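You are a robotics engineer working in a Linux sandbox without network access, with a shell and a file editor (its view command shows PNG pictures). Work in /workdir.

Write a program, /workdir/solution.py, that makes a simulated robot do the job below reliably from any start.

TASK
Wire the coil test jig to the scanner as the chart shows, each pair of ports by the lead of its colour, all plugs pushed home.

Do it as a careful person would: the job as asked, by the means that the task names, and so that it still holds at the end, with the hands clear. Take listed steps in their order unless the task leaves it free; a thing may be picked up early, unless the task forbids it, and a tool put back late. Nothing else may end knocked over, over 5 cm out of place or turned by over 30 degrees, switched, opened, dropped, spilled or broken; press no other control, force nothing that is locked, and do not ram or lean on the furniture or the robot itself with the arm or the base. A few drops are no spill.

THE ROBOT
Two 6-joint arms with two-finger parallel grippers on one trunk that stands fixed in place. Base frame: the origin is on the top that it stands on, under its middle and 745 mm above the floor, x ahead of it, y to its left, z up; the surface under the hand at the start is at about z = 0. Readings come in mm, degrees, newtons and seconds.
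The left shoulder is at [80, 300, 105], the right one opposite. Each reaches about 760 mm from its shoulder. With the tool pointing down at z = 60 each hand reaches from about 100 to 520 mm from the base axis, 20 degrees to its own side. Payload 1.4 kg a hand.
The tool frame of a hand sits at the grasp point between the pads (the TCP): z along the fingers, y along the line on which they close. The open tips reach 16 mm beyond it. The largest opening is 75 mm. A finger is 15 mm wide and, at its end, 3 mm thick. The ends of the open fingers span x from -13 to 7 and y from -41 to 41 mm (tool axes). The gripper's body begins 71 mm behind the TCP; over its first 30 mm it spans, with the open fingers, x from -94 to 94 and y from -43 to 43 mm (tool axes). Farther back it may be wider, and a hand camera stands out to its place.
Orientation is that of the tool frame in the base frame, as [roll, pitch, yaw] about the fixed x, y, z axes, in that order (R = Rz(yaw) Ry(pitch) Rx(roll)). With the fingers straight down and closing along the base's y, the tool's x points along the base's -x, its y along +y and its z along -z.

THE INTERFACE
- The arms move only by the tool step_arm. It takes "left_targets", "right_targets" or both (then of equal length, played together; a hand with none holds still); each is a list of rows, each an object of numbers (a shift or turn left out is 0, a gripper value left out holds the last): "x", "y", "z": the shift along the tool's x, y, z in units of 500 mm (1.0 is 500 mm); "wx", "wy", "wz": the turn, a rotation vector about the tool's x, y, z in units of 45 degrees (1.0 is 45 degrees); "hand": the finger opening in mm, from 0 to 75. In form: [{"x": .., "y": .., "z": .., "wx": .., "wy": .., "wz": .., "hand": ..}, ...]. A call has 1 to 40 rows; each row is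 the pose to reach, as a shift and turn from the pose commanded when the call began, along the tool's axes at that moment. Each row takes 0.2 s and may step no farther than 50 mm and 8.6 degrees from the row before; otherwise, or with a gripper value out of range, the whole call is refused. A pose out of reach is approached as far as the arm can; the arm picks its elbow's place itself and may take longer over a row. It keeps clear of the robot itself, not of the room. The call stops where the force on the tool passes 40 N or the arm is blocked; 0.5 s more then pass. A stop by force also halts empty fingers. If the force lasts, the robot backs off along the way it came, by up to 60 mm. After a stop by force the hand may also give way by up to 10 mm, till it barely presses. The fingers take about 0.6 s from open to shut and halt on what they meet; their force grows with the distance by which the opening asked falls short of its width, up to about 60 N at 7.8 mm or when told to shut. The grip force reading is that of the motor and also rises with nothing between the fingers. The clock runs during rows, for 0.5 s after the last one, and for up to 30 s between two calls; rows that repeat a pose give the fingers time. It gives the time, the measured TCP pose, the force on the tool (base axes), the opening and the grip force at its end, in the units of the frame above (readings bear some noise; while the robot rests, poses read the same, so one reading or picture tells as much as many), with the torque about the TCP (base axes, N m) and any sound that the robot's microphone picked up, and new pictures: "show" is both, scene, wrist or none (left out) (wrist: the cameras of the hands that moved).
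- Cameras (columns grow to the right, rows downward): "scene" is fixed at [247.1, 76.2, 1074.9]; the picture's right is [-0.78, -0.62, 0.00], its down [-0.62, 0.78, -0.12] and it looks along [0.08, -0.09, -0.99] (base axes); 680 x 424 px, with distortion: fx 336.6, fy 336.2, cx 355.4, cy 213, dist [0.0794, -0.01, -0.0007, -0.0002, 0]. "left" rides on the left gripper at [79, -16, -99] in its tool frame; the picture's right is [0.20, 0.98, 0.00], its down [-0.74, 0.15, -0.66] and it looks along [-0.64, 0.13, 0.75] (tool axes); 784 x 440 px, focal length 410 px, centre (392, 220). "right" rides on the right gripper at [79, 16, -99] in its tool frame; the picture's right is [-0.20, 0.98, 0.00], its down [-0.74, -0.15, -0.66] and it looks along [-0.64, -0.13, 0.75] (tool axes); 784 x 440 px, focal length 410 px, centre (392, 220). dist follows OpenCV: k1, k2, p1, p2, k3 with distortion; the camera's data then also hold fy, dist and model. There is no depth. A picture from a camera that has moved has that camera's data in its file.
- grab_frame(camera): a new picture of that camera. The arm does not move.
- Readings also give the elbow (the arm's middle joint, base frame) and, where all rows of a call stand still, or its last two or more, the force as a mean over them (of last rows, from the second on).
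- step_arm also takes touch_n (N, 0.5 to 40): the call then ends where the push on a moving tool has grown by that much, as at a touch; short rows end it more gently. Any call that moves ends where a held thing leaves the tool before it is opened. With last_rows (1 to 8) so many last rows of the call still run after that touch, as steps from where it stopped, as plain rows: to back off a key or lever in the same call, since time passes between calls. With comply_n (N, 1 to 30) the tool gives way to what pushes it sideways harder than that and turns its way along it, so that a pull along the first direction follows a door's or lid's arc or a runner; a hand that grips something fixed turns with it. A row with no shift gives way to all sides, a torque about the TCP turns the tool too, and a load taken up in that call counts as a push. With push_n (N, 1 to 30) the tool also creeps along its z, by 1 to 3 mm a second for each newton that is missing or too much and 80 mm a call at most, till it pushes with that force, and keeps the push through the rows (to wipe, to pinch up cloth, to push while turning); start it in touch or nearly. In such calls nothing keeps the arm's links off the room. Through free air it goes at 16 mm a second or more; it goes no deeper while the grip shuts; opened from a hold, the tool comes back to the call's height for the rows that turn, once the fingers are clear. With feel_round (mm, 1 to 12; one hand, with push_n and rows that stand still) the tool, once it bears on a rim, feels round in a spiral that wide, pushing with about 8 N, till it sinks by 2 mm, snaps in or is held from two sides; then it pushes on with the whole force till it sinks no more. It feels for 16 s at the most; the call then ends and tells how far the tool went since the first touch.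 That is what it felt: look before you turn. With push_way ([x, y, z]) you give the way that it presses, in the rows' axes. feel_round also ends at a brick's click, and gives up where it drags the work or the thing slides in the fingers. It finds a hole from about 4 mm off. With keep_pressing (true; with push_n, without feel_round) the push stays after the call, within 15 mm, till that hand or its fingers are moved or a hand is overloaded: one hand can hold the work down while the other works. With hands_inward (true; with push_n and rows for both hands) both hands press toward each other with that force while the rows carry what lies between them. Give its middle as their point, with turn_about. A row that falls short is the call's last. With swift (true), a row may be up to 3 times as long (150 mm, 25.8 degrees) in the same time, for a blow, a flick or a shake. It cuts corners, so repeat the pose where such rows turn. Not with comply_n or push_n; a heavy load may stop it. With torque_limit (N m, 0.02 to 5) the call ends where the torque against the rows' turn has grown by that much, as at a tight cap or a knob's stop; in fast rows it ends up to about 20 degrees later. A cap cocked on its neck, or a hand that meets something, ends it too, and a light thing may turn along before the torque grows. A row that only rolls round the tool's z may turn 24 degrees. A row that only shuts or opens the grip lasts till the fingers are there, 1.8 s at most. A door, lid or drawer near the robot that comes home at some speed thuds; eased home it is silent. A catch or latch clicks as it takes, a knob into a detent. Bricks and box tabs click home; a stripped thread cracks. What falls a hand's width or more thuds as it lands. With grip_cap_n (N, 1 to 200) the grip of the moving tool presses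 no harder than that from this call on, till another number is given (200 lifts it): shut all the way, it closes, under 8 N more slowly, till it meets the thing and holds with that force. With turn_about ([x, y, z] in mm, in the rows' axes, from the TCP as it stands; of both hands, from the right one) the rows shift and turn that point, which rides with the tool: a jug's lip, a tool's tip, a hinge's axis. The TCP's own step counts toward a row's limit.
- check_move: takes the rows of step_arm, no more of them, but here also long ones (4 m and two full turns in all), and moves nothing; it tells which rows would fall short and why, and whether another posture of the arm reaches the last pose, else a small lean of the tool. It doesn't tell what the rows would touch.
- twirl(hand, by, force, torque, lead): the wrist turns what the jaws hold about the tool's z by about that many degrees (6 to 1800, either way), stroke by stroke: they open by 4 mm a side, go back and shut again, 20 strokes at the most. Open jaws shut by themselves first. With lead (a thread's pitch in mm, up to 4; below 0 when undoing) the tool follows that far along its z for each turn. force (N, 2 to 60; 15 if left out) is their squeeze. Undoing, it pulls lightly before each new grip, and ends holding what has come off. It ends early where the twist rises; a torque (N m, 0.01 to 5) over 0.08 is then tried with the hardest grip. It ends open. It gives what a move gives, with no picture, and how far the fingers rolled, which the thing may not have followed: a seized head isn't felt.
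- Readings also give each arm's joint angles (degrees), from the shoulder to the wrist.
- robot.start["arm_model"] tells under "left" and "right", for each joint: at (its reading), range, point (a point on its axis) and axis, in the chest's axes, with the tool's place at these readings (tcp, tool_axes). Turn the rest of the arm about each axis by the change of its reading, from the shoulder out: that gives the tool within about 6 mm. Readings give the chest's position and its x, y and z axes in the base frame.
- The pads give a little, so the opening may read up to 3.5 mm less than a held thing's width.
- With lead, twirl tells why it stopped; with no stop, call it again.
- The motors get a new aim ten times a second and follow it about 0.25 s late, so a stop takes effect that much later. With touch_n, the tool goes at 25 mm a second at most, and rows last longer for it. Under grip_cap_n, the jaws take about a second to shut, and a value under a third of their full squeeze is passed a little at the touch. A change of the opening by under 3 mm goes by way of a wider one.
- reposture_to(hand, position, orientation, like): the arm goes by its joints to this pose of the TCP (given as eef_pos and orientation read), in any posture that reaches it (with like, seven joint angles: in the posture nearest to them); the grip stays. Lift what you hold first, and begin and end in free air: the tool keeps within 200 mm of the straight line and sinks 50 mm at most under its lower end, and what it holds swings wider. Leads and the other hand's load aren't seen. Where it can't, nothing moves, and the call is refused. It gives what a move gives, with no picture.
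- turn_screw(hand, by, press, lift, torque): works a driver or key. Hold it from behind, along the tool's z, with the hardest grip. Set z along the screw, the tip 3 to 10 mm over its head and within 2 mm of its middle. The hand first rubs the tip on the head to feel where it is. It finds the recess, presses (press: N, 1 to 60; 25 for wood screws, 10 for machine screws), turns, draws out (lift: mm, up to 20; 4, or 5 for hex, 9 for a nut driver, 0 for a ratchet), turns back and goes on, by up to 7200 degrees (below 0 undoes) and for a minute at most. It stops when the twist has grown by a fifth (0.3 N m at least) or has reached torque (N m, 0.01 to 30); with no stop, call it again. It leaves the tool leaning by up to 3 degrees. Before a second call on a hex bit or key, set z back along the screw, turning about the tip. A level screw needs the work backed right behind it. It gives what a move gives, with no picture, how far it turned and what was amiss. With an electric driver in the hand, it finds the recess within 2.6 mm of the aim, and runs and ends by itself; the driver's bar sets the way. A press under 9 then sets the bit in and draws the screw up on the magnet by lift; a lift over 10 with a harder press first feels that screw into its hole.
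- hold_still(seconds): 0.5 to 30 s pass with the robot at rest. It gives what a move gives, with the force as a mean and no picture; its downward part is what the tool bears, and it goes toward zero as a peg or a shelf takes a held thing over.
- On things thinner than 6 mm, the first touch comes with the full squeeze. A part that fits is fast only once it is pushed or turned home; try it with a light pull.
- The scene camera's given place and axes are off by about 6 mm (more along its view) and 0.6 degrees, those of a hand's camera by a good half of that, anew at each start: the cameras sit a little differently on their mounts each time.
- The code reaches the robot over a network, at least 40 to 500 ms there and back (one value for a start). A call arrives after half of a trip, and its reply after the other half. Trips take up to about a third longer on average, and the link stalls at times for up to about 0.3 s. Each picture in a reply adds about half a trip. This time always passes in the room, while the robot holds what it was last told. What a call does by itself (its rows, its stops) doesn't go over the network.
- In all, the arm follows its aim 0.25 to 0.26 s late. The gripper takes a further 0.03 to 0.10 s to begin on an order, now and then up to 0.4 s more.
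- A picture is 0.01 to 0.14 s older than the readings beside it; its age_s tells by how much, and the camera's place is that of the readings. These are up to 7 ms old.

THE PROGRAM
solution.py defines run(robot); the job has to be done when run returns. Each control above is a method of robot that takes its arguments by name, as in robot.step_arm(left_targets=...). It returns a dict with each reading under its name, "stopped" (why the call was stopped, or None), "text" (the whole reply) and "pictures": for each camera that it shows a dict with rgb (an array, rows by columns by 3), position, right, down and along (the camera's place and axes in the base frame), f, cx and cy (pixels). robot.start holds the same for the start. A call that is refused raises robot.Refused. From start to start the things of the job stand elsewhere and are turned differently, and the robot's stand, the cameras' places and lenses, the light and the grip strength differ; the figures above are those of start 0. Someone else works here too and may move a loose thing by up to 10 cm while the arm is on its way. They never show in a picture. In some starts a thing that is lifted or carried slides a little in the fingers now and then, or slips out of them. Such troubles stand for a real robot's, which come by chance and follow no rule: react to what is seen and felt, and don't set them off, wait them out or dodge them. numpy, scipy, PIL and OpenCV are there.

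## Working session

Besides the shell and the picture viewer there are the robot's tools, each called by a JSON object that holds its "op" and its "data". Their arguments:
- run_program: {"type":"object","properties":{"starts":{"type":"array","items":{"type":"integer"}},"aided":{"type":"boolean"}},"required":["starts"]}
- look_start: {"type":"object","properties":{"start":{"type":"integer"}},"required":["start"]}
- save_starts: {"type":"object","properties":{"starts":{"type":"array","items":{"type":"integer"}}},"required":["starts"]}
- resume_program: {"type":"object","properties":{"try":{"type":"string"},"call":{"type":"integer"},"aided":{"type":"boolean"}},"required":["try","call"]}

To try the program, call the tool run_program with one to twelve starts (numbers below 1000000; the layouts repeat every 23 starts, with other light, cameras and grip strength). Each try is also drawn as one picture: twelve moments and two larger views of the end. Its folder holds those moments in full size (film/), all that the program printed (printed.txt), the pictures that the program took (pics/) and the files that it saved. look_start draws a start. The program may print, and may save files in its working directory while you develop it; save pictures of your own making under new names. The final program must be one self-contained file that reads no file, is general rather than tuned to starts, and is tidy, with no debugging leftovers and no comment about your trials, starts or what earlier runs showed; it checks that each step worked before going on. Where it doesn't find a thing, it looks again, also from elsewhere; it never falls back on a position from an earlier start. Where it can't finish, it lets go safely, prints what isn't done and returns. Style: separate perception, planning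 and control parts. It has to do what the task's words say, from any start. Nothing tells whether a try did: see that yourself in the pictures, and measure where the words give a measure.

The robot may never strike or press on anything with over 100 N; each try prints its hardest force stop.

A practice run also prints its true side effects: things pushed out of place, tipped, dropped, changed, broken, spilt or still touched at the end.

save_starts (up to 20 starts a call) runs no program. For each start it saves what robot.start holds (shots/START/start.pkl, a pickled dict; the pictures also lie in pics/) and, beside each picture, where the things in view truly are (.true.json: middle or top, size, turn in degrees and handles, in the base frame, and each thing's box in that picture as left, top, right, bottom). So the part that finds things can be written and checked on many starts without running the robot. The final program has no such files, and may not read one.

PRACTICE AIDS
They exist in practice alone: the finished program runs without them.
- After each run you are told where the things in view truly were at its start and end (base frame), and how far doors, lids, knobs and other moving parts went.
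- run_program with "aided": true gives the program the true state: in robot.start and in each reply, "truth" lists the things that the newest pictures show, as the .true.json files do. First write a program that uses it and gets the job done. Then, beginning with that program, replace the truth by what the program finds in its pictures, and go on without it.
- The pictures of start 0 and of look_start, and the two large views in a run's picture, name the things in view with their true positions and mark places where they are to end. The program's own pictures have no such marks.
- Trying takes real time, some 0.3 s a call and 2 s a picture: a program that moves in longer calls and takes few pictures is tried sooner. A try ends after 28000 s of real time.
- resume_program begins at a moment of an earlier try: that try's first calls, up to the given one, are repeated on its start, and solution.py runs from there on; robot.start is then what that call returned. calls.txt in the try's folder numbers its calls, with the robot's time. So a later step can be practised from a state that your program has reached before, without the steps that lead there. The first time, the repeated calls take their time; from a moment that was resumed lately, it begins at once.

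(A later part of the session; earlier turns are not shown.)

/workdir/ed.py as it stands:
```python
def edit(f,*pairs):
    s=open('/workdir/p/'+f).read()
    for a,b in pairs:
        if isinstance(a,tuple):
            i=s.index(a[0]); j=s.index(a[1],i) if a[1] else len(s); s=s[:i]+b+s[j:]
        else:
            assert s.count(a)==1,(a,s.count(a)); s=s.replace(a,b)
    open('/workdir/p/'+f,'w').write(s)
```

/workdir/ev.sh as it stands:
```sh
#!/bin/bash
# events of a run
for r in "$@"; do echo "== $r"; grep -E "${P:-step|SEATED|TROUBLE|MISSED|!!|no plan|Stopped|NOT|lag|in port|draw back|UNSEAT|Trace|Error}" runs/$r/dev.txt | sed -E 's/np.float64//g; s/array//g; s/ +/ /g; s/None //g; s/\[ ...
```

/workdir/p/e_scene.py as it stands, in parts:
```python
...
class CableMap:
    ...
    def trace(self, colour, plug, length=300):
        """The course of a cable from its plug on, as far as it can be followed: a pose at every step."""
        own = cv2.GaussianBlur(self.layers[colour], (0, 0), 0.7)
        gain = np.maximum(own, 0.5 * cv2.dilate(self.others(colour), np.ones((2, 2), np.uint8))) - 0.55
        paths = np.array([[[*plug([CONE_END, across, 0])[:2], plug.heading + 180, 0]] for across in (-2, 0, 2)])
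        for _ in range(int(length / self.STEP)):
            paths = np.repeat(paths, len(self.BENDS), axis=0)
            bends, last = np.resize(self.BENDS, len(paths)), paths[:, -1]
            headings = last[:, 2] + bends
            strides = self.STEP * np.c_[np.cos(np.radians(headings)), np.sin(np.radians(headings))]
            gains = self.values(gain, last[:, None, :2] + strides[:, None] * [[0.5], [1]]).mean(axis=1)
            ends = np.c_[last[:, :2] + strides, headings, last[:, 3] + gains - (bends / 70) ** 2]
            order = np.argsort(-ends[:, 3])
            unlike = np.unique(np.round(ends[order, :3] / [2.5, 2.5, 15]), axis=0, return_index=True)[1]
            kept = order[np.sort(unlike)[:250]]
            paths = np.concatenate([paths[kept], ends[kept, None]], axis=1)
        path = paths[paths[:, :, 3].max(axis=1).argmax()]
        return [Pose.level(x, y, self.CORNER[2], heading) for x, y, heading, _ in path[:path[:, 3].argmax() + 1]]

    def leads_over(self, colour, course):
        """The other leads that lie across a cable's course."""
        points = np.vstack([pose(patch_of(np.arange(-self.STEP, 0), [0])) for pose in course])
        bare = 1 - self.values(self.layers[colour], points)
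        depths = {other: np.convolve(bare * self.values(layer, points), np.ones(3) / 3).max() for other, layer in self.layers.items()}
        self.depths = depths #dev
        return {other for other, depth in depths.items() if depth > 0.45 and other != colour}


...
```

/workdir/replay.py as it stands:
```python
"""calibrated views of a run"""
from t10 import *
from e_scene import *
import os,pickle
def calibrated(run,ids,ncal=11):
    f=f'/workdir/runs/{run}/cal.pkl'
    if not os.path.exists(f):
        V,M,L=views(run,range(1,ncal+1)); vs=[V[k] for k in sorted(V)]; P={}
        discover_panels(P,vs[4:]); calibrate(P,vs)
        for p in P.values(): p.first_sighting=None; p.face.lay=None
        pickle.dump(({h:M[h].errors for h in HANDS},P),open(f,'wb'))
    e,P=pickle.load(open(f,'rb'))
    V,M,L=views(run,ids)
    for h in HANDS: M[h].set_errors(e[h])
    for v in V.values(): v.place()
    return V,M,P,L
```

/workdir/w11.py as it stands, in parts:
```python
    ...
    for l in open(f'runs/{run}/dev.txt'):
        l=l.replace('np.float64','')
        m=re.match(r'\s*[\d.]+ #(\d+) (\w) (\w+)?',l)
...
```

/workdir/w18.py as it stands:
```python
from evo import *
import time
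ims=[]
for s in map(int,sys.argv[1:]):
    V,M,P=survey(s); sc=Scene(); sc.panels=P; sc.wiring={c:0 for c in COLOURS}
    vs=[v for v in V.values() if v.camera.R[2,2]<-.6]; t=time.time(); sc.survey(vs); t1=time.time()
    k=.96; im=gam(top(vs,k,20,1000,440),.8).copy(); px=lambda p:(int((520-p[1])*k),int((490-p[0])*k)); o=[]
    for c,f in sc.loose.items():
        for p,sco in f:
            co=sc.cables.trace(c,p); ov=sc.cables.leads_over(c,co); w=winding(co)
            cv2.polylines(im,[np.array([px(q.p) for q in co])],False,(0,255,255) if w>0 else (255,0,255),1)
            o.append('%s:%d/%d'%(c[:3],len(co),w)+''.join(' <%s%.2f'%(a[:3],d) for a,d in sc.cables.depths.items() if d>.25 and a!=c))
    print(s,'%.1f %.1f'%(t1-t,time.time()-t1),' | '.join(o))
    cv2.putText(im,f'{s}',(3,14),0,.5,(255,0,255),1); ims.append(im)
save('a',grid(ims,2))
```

View /workdir/v/a.png

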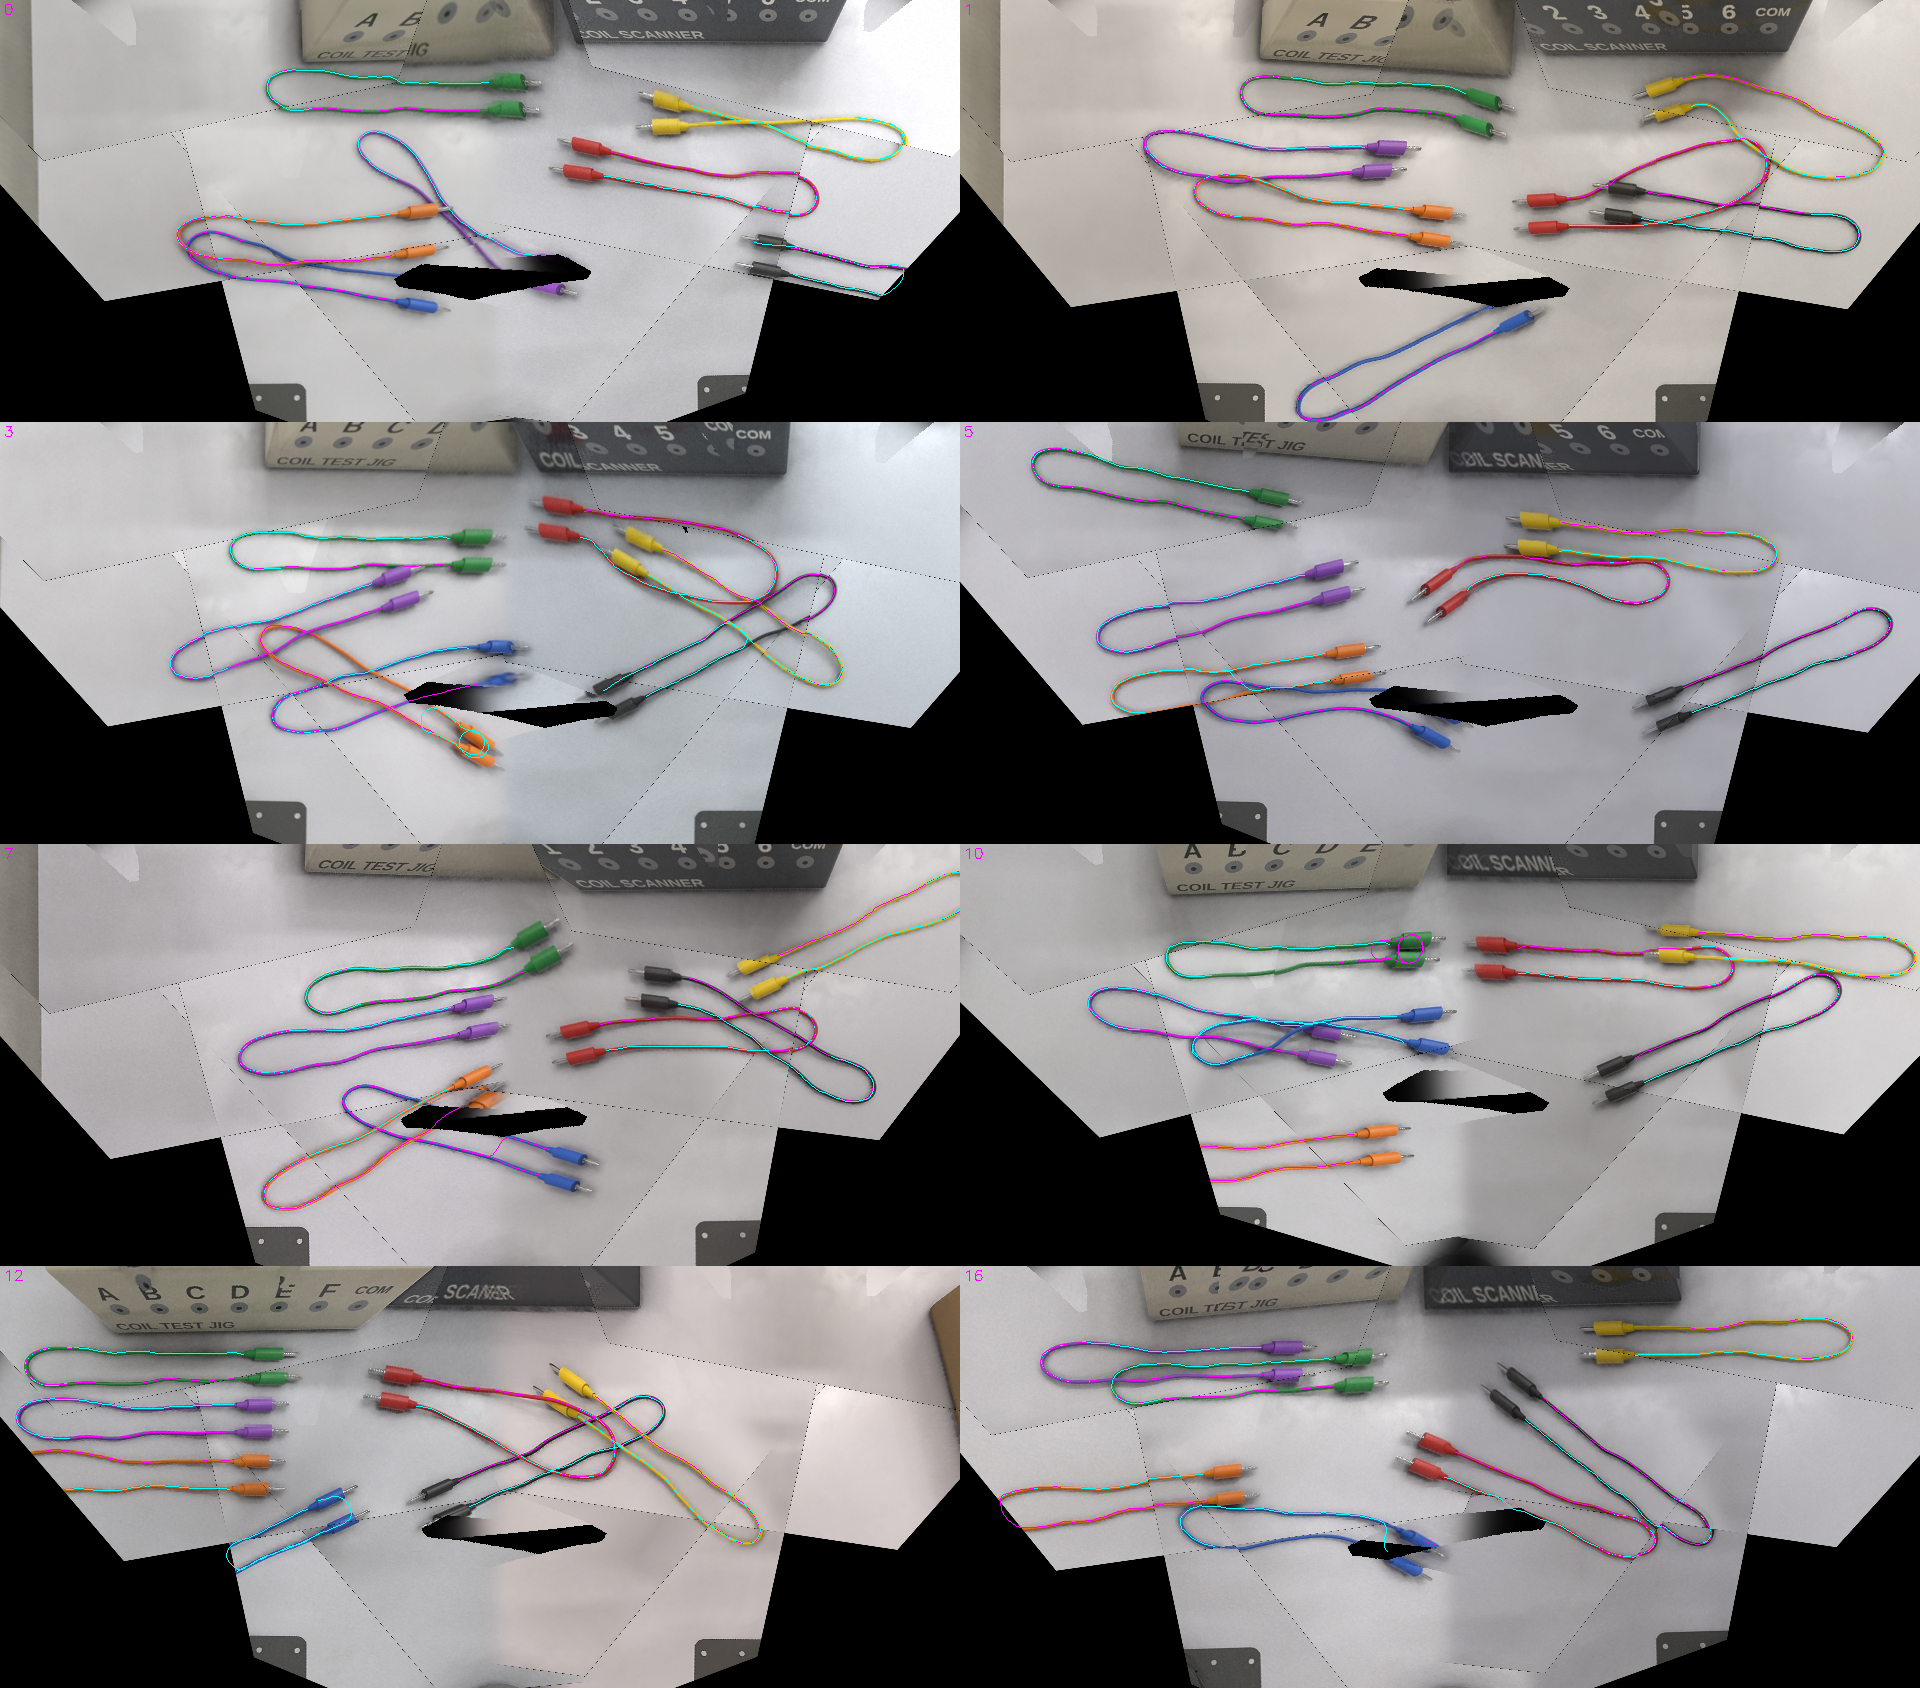

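```bash
cd /workdir; export OMP_NUM_THREADS=1; cat > e1.py <<'E'
from ed import *
edit('e_scene.py',
('''        own = cv2.GaussianBlur(self.layers[colour], (0, 0), 0.7)
''','''        barrels = cv2.morphologyEx(self.layers[colour], cv2.MORPH_OPEN, np.ones((5, 5), np.uint8))
        own = cv2.GaussianBlur(self.layers[colour] - 0.55 * barrels, (0, 0), 0.7)
'''),("depth > 0.45 and","depth > 0.67 and"))
E
python e1.py; python w18.py 3 10 12 19 21 | sed -E 's/ <[a-z]+0\.[0-5][0-9]//g'; for r in 020_start3 020_start8 020_start12 020_start16; do echo == $r; grep -A4 CABLE runs/$r/dev.txt | grep -vE "loose|^--|inspect" | sed -E 's/np.float64//g; s/array//g; s/ +/ /g; s/None //g' | cut -c1-130 | head -24; done
```

```text
3 3.2 2.4 red:61/-171 | red:61/168 | ora:61/-176 <pur0.95 | ora:61/189 <blu0.74 <pur0.96 | yel:61/-175 <red0.91 <ora0.65 <bla0.77 | yel:61/182 <red0.98 <ora0.65 | gre:61/-183 <pur1.00 | gre:61/177 | blu:61/190 <ora0.97 | blu:60/-178 <ora0.95 | pur:61/-180 <ora0.88 | pur:61/178 | bla:61/-189 <yel1.00 | bla:61/184 <yel1.00
10 3.3 1.9 red:60/180 <yel1.00 | red:61/-176 <ora0.64 <yel1.00 | ora:33/-7 | ora:31/-7 | yel:61/-186 | yel:61/177 | gre:61/-190 | gre:61/174 | blu:61/192 | blu:61/-155 | pur:61/-181 <blu1.00 | pur:61/192 <blu1.00 | bla:61/182 | bla:61/-174
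12 3.2 2.0 red:61/168 | red:61/-185 | ora:42/0 | ora:35/9 | yel:61/-170 | yel:61/178 <red0.80 | gre:61/181 | gre:61/-179 | blu:45/187 | blu:20/7 | pur:61/-181 | pur:61/180 | bla:61/-180 <red1.00 <yel1.00 | bla:61/192 <red1.00 <yel0.99
19 2.9 1.7 red:61/-179 | red:61/187 | ora:61/180 | ora:61/-180 | yel:61/-226 | yel:61/-208 | gre:61/149 <blu0.96 | gre:61/143 | blu:61/184 <gre0.97 | blu:61/-178 <gre0.99 | pur:61/-178 | pur:61/182 | bla:61/-177 | bla:61/184
21 2.9 1.8 red:61/169 | red:61/-213 | ora:61/182 | ora:61/180 | yel:42/-18 | yel:42/10 | gre:61/-170 | gre:61/192 | blu:61/169 | blu:61/-173 | pur:61/184 | pur:61/-182 | bla:58/190 <red1.00 <yel1.00 | bla:61/-185 <red1.00 <yel1.00
== 020_start3
 139.5 #53 r step right red [403.7 -57. 5.6] 70.9 (([360., -20.]), -15) CABLE crowd 0.6397239 [-117.7 0. 8.8]
 151.6 #57 r gripped 0.0
 155.0 #59 r TROUBLE the fingers did not close on the one thing alone
 566.5 #284 l step left green [371.9 47.5 5.5] -103.5 (([ 320., -100.]), 15) CABLE crowd 0.08522438 [-31.7 0. 8.8]
 574.1 #288 l gripped 4.8
 663.2 #327 l step left blue [277. 4.3 5.9] -70.6 (([340., -40.]), -75) CABLE crowd 2.9447017 [-33.7 0. 8.8]
 670.8 #331 l gripped 1.1
 697.1 #342 l step left blue [353.5 -37.7 5.7] -44.1 jig crowd 0.0016343824 [-13. 0. 9.4]
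 743.9 #369 l step left blue [256.7 -1. 6.1] -58.9 (([220., -40.]), -50) CABLE crowd 1.1287618 [-38.9 0. 8.8]
 751.7 #373 l gripped 1.5
 776.7 #383 l step left blue [219.1 -44.5 5.6] -52.2 scanner crowd 1.3191114e-09 [-13. 0. 9.4]
 861.7 #421 l step left blue [220.3 -51.1 5.7] -74.3 (([ 260., -100.]), 15) CABLE crowd 0.025775855 [-36.7 0. 8.8]
 869.7 #425 l gripped 4.2
 896.8 #434 r step right blue [ 259.3 -101.7 5.7] 5.2 scanner crowd 0.0017091035 [-13. 0. 9.4]
 942.5 #460 l step left purple [309.2 86.9 5.9] -75.2 (([200., -20.]), -75) CABLE crowd 1.6666666 [-48.5 0. 8.8]
 950.2 #464 l gripped 1.5
 976.6 #475 l step left purple [282.1 70. 5.9] -27.5 (([300., 120.]), -30) CABLE crowd 2.0341473 [-42.2 0. 8.8]
 984.3 #479 l gripped 2.2
 1006.8 #488 l step left purple [296.1 105.7 5.8] -36.6 (([300., 160.]), -30) CABLE crowd 3.7025478 [-35.6 0. 8.8]
 1014.5 #492 l gripped 1.1
 1036.3 #501 l step left purple [303.9 138.9 6.7] -34.4 (([300., 200.]), -30) CABLE crowd 2.3903236 [-32.2 0. 8.8]
 1044.4 #505 l gripped 5.3
 1066.3 #514 l step left purple [303.2 205. 5.5] -9.7 jig crowd 0.017502103 [-13. 0. 9.4]
 1197.8 #580 r step right black [340.4 10.6 6.1] 71.0 (([220., 60.]), 75) CABLE crowd 2.8682716 [-32.5 0. 8.8]
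== 020_start8
 512.1 #246 r step right yellow [314.4 -69. 6.1] 97.4 (([360., 40.]), -15) CABLE crowd 1.5265402 [-89.8 0. 8.8]
 524.7 #250 r gripped 1.2
 558.6 #262 l step left yellow [346.1 -9. 5.7] -56.3 jig crowd 0.065297484 [-13. 0. 9.4]
== 020_start12
 424.4 #212 l step left purple [372.7 238.2 6.1] -59.4 (([280., 100.]), -50) CABLE crowd 4.073615 [-51.8 0. 9.9]
 432.5 #216 l gripped 0.0
 435.8 #218 l TROUBLE the fingers did not close on the one thing alone
 502.2 #256 l step left orange [255. 231.8 5.9] -54.3 (([300., 80.]), -75) CABLE crowd 3.3006084 [-134.9 0. 8.8]
 510.8 #260 l gripped 1.4
 535.3 #270 l step left orange [250.9 281.1 5.9] 55.4 scanner crowd 0.28268313 [-15. 0. 9.4]
 569.2 #282 l step left orange [246.2 284.7 5.8] 68.0 (([220., 100.]), 50) CABLE crowd 0.86144793 [-66.9 0. 8.8]
 576.7 #286 l gripped 0.9
 605.0 #297 r step right orange [217.1 112. 6.4] 64.3 scanner crowd 0.027155163 [-13. 0. 9.4]
 651.8 #322 l step left purple [379.2 223.2 5.9] -20.7 (([320., 60.]), -15) CABLE crowd 2.6512043 [-45.3 0. 10.3]
 659.4 #326 l gripped 2.0
 684.7 #336 l step left purple [333.4 74.3 5.6] -4.2 scanner crowd 0.0036095518 [-13. 0. 9.4]
 815.5 #400 l step left red [422.7 143. 5.9] 76.8 (([360., -20.]), -30) CABLE crowd 0.4297557 [-70.6 0. 10.3]
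 825.5 #404 l gripped 2.6
 lag 13 True
 lag 29 False
 835.4 #409 l TROUBLE something holds the hand back
 938.2 #464 l step left red [424.6 23. 5.6] -33.7 (([320., -20.]), -75) CABLE crowd 4.4886303 [-90. 0. 8.8]
 947.2 #468 l gripped 1.7
 970.7 #478 l step left red [368.5 14.9 6.4] -35.7 jig crowd 0.8194927 [-13. 0. 9.4]
 1011.5 #496 l step left red [300.6 194.6 6. ] -5.3 (([320., -20.]), 15) CABLE crowd 1.7342029 [-32.8 0. 8.8]
 1019.6 #500 l gripped 2.6
 lag 16 True
 lag 94 True
== 020_start16
 273.4 #152 r step right yellow [ 426.5 -154.4 5.9] 88.9 (([ 360., -140.]), 50) CABLE crowd 0.15554242 [-143.9 0. 9.9]
 282.2 #156 r gripped 0.7
 285.5 #158 r TROUBLE the fingers did not close on the one thing alone
 292.1 #160 r step right yellow [ 399.2 -155.8 5.9] 91.7 (([ 340., -180.]), -30) CABLE crowd 0.047703147 [-36.4 0. 8.8]
 304.3 #164 r gripped 1.4
 331.4 #174 r step right yellow [ 339. -145.4 5.7] 34.4 scanner crowd 0.022471853 [-13. 0. 9.4]
 381.3 #201 r step right yellow [ 426.1 -111.1 5.7] 13.5 (([300., 160.]), 0) CABLE crowd 1.654331 [-61.4 0. 10.3]
 388.9 #205 r gripped 3.1
 418.2 #217 l step left yellow [299.6 166.2 5.9] 37.9 jig crowd 0.0061831945 [-13. 0. 9.4]
 615.4 #335 l step left purple [403.5 188.9 6.2] 39.9 (([300., 180.]), 30) CABLE crowd 5.264955 [-55.1 0. 8.8]
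 627.9 #339 l gripped 1.7
 650.1 #348 l step left purple [310.6 168.2 5.9] -2.0 jig crowd 0.00070898543 [-13. 0. 9.4]
 699.9 #380 l step left orange [268.5 216.4 5.9] -85.4 (([260., 60.]), -75) CABLE crowd 1.6426542 [-41.8 0. 8.8]
 707.8 #384 l gripped 1.4
 729.7 #394 l step left orange [238.5 67.7 6.2] -116.7 jig crowd 0.065273665 [-13. 0. 9.4]
 821.8 #439 l step left orange [248.5 195.8 5.9] -105.5 (([300., 200.]), 30) CABLE crowd 0.06011042 [-38.1 0. 8.8]
 829.3 #443 l gripped 1.4
 831.2 #444 l TROUBLE another cable is caught in the fingers
 958.5 #504 r step right blue [302.3 12.6 6.8] 152.9 (([ 360., -160.]), 0) CABLE crowd 2.8467686 [-48.1 0. 8.8]
 972.4 #509 r gripped 2.4
 lag 29 True
 979.2 #513 r TROUBLE something holds the hand back
 999.3 #520 r step right blue [374.1 38. 5.8] 76.2 (([220., 120.]), 75) CABLE crowd 6.357353 [-32.8 0. 8.8]
 1006.9 #524 r gripped 0.0
```

```bash
cd /workdir; for r in 020_start3 020_start8 020_start12 020_start16; do echo == $r; grep -E "lag" runs/$r/dev.txt | tr -s ' ' | tr '\n' ';'; echo; grep -E "TROUBLE|!!" runs/$r/dev.txt | sed -E 's/^ *[0-9.]+ #[0-9]+ . //; s/\[.*//; s/;.*//' | cut -c1-90 | sort | uniq -c; done; P="step|SEATED|TROUBLE|lag|!!" W=110 ./ev.sh 020_start12 | sed -n 28,60p
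```

```text
== 020_start3
 lag 10 False;
      1 TROUBLE the fingers did not close on the one thing alone
      3 TROUBLE the fingers do not get round the plug
      2 TROUBLE the plug does not go home
      1 TROUBLE the plug slipped out of the fingers
== 020_start8

      1 TROUBLE not there purple 
== 020_start12
 lag 13 True; lag 29 False; lag 18 False; lag 33 True; lag 16 True; lag 94 True; lag 12 False; lag 11 False; lag 39 False; lag 110 False; lag 11 False; lag 22 False; lag 65 False;
      1 TROUBLE another cable is caught in the fingers
      2 TROUBLE not there black 
      1 TROUBLE not there purple 
      1 TROUBLE not there red 
     33 TROUBLE outer there is no clear way
      6 TROUBLE something holds the hand back
      2 TROUBLE the fingers did not close on the one thing alone
      3 TROUBLE the plug does not go home
      3 TROUBLE the plug is not under the fingers
      1 TROUBLE the plug sits askew in the fingers
      1 TROUBLE there is no clear way
== 020_start16
 lag 9 True; lag 29 True;
      6 TROUBLE a pose is out of reach
      4 TROUBLE another cable is caught in the fingers
      1 TROUBLE something holds the hand back
      2 TROUBLE the fingers did not close on the one thing alone
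      1 TROUBLE the fingers do not get round the plug
      1 TROUBLE the plug does not go home
 605.0 #297 r orange [217.1 112. 6.4] 64.3 scanner crowd 0.02
 642.5 #320 r SEATED orange scanner
 651.8 #322 l purple [379.2 223.2 5.9] -20.7 (([320., 60.]), -15) CABLE crowd 2.65
 684.7 #336 l purple [333.4 74.3 5.6] -4.2 scanner crowd 0.00
 726.9 #362 l SEATED purple scanner
 734.9 #364 l blue [264.1 198.4 5.6] -59.4 jig crowd 0.06
 754.9 #374 l TROUBLE the plug does not go home
 772.5 #382 l blue [267.1 196.6 6.7] -61.0 jig crowd 0.0
 795.2 #393 l TROUBLE the plug does not go home
 815.5 #400 l red [422.7 143. 5.9] 76.8 (([360., -20.]), -30) CABLE crowd 0.42
 lag 13 True
 lag 29 False
 835.4 #409 l TROUBLE something holds the hand back
 851.5 #416 l blue [216.6 168.4 5.7] -70.2 scanner crowd 0.00
 888.0 #439 l SEATED blue scanner
 896.6 #441 l blue [312.9 175.7 5.7] -30.1 jig crowd 0.09
 929.2 #462 l SEATED blue jig
 938.2 #464 l red [424.6 23. 5.6] -33.7 (([320., -20.]), -75) CABLE crowd 4.48
 970.7 #478 l red [368.5 14.9 6.4] -35.7 jig crowd 0.81
 lag 18 False
 lag 33 True
 993.9 #490 l TROUBLE something holds the hand back
 1011.5 #496 l red [300.6 194.6 6.] -5.3 (([320., -20.]), 15) CABLE crowd 1.73
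 lag 16 True
 lag 94 True
 1028.6 #505 l TROUBLE something holds the hand back
 1046.7 #512 r black [527.7 -325.9 6.4] -119.7 (([340., -240.]), -100) crowd 0.19
 lag 12 False
 1052.8 #513 r TROUBLE the plug is not under the fingers
 1065.4 #515 r black [529.4 -327. 6.4] -122.7 (([340., -240.]), -100) crowd 0.25
 lag 11 False
 1069.7 #516 r TROUBLE the plug is not under the fingers
 1078.2 #518 l TROUBLE not there red [311. 180.4 6.1]
```

```bash
cd /workdir; export OMP_NUM_THREADS=1; python evo.py 020_start12 '1:25:2' .66
```

```text
(no output)
```

View /workdir/v/a.png

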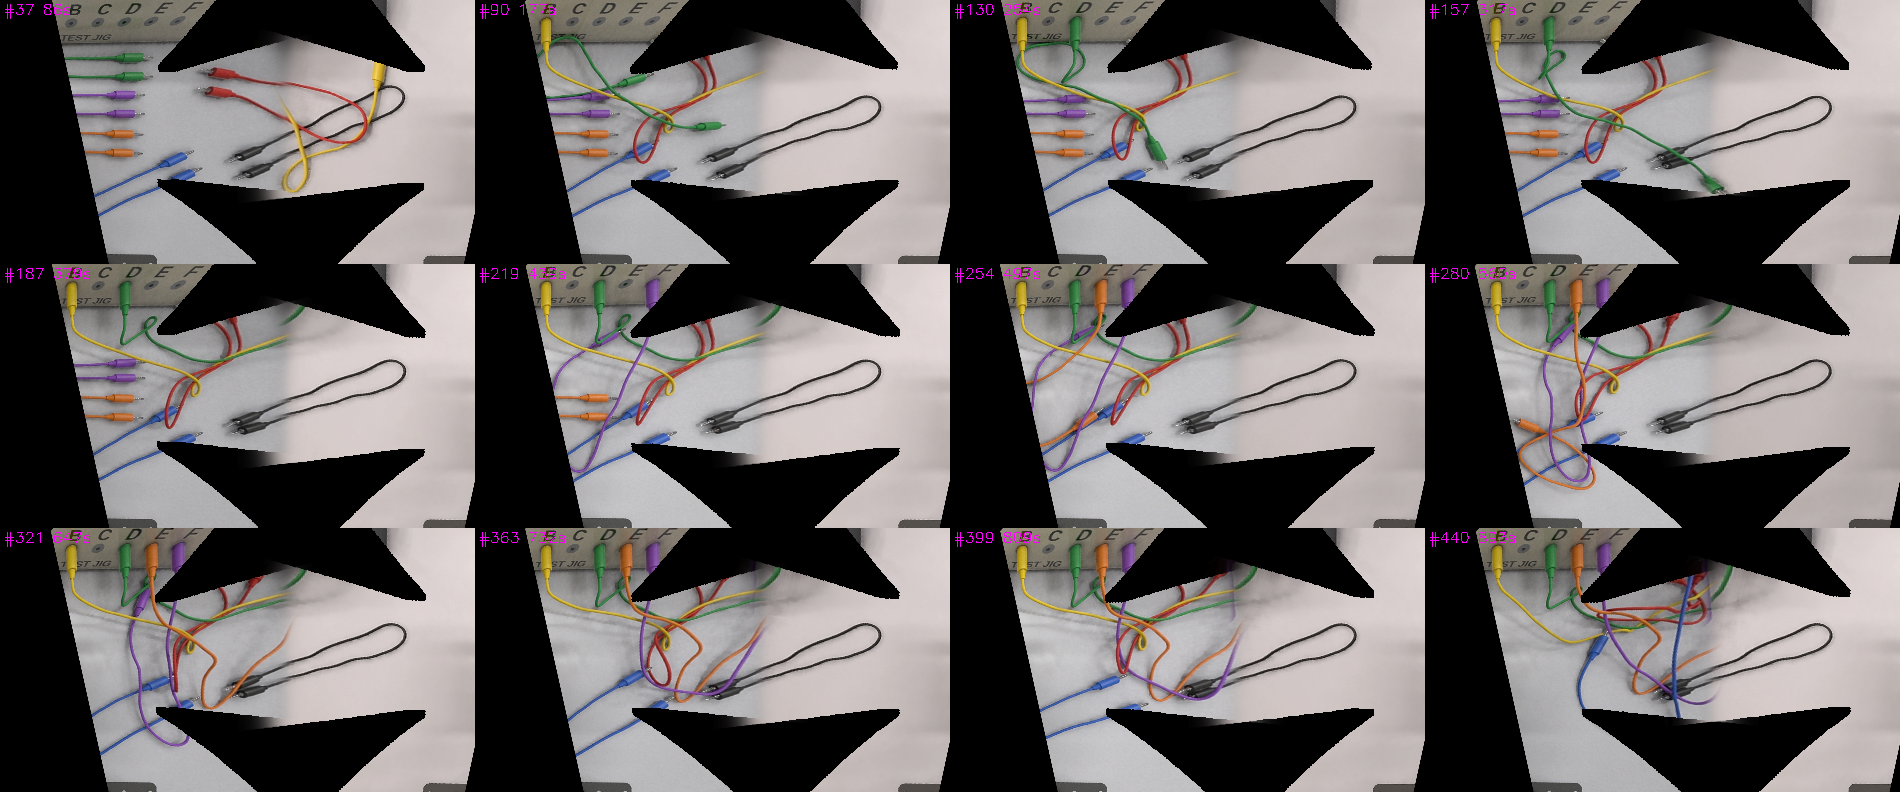

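```bash
cd /workdir; export OMP_NUM_THREADS=1; tail -42 runs/020_start8/dev.txt | grep -E "loose|inspect|not there|check" | cut -c1-120 | head -30; cat pv.py
```

```text
 1165.7 #548 l loose 
 1167.6 #549 l loose 
 1170.8 #550 l loose 
 1173.8 #551 l loose 
 1178.6 #552 l loose 
 1181.3 #553 l loose 
 1184.9 #554 l loose 
 1187.6 #555 l loose 
 1193.4 #556 l loose 
 1195.4 #557 l loose 
 1198.5 #558 l loose 
 1201.5 #559 l loose 
 1206.3 #560 l loose 
 1209.1 #561 l loose 
 1212.7 #562 l loose 
 1215.5 #563 l loose 
 1219.2 #564 l check jig
 1221.7 #565 l check jig
 1224.3 #566 l check jig
 1227.7 #567 l check jig
 1236.2 #569 r check scanner
 1238.6 #570 r check scanner
 1241.7 #571 r check scanner
 1245.3 #572 r check scanner
"""pv.py k n crop RUN:ids ... : pictures of several runs on one sheet"""
from tools import *
k=float(sys.argv[1]); n=int(sys.argv[2]); c=eval(sys.argv[3]); ims=[]
for a in sys.argv[4:]:
    r,ids=a.split(':'); ids=eval('['+ids+']'); L=read(r,ids)
    for i in ids:
        for cam,p in (L[i][2].get('pictures') or {}).items():
            im=p['rgb'][::-1,::-1]
            if c: im=im[c[1]:c[3],c[0]:c[2]]
            im=cv2.resize(gam(np.ascontiguousarray(im),.75),None,fx=k,fy=k,interpolation=cv2.INTER_AREA if k<1 else cv2.INTER_CUBIC); cv2.putText(im,f'{r.split("start")[1]}:{i}{cam[0]}',(5,16),0,.55,(255,0,255),2); ims.append(im)
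save('a',grid(ims,n))
```

```bash
cd /workdir; export OMP_NUM_THREADS=1; python pv.py .8 3 None 020_start8:564,565,568,569,570,571,572,559
```

```text
(no output)
```

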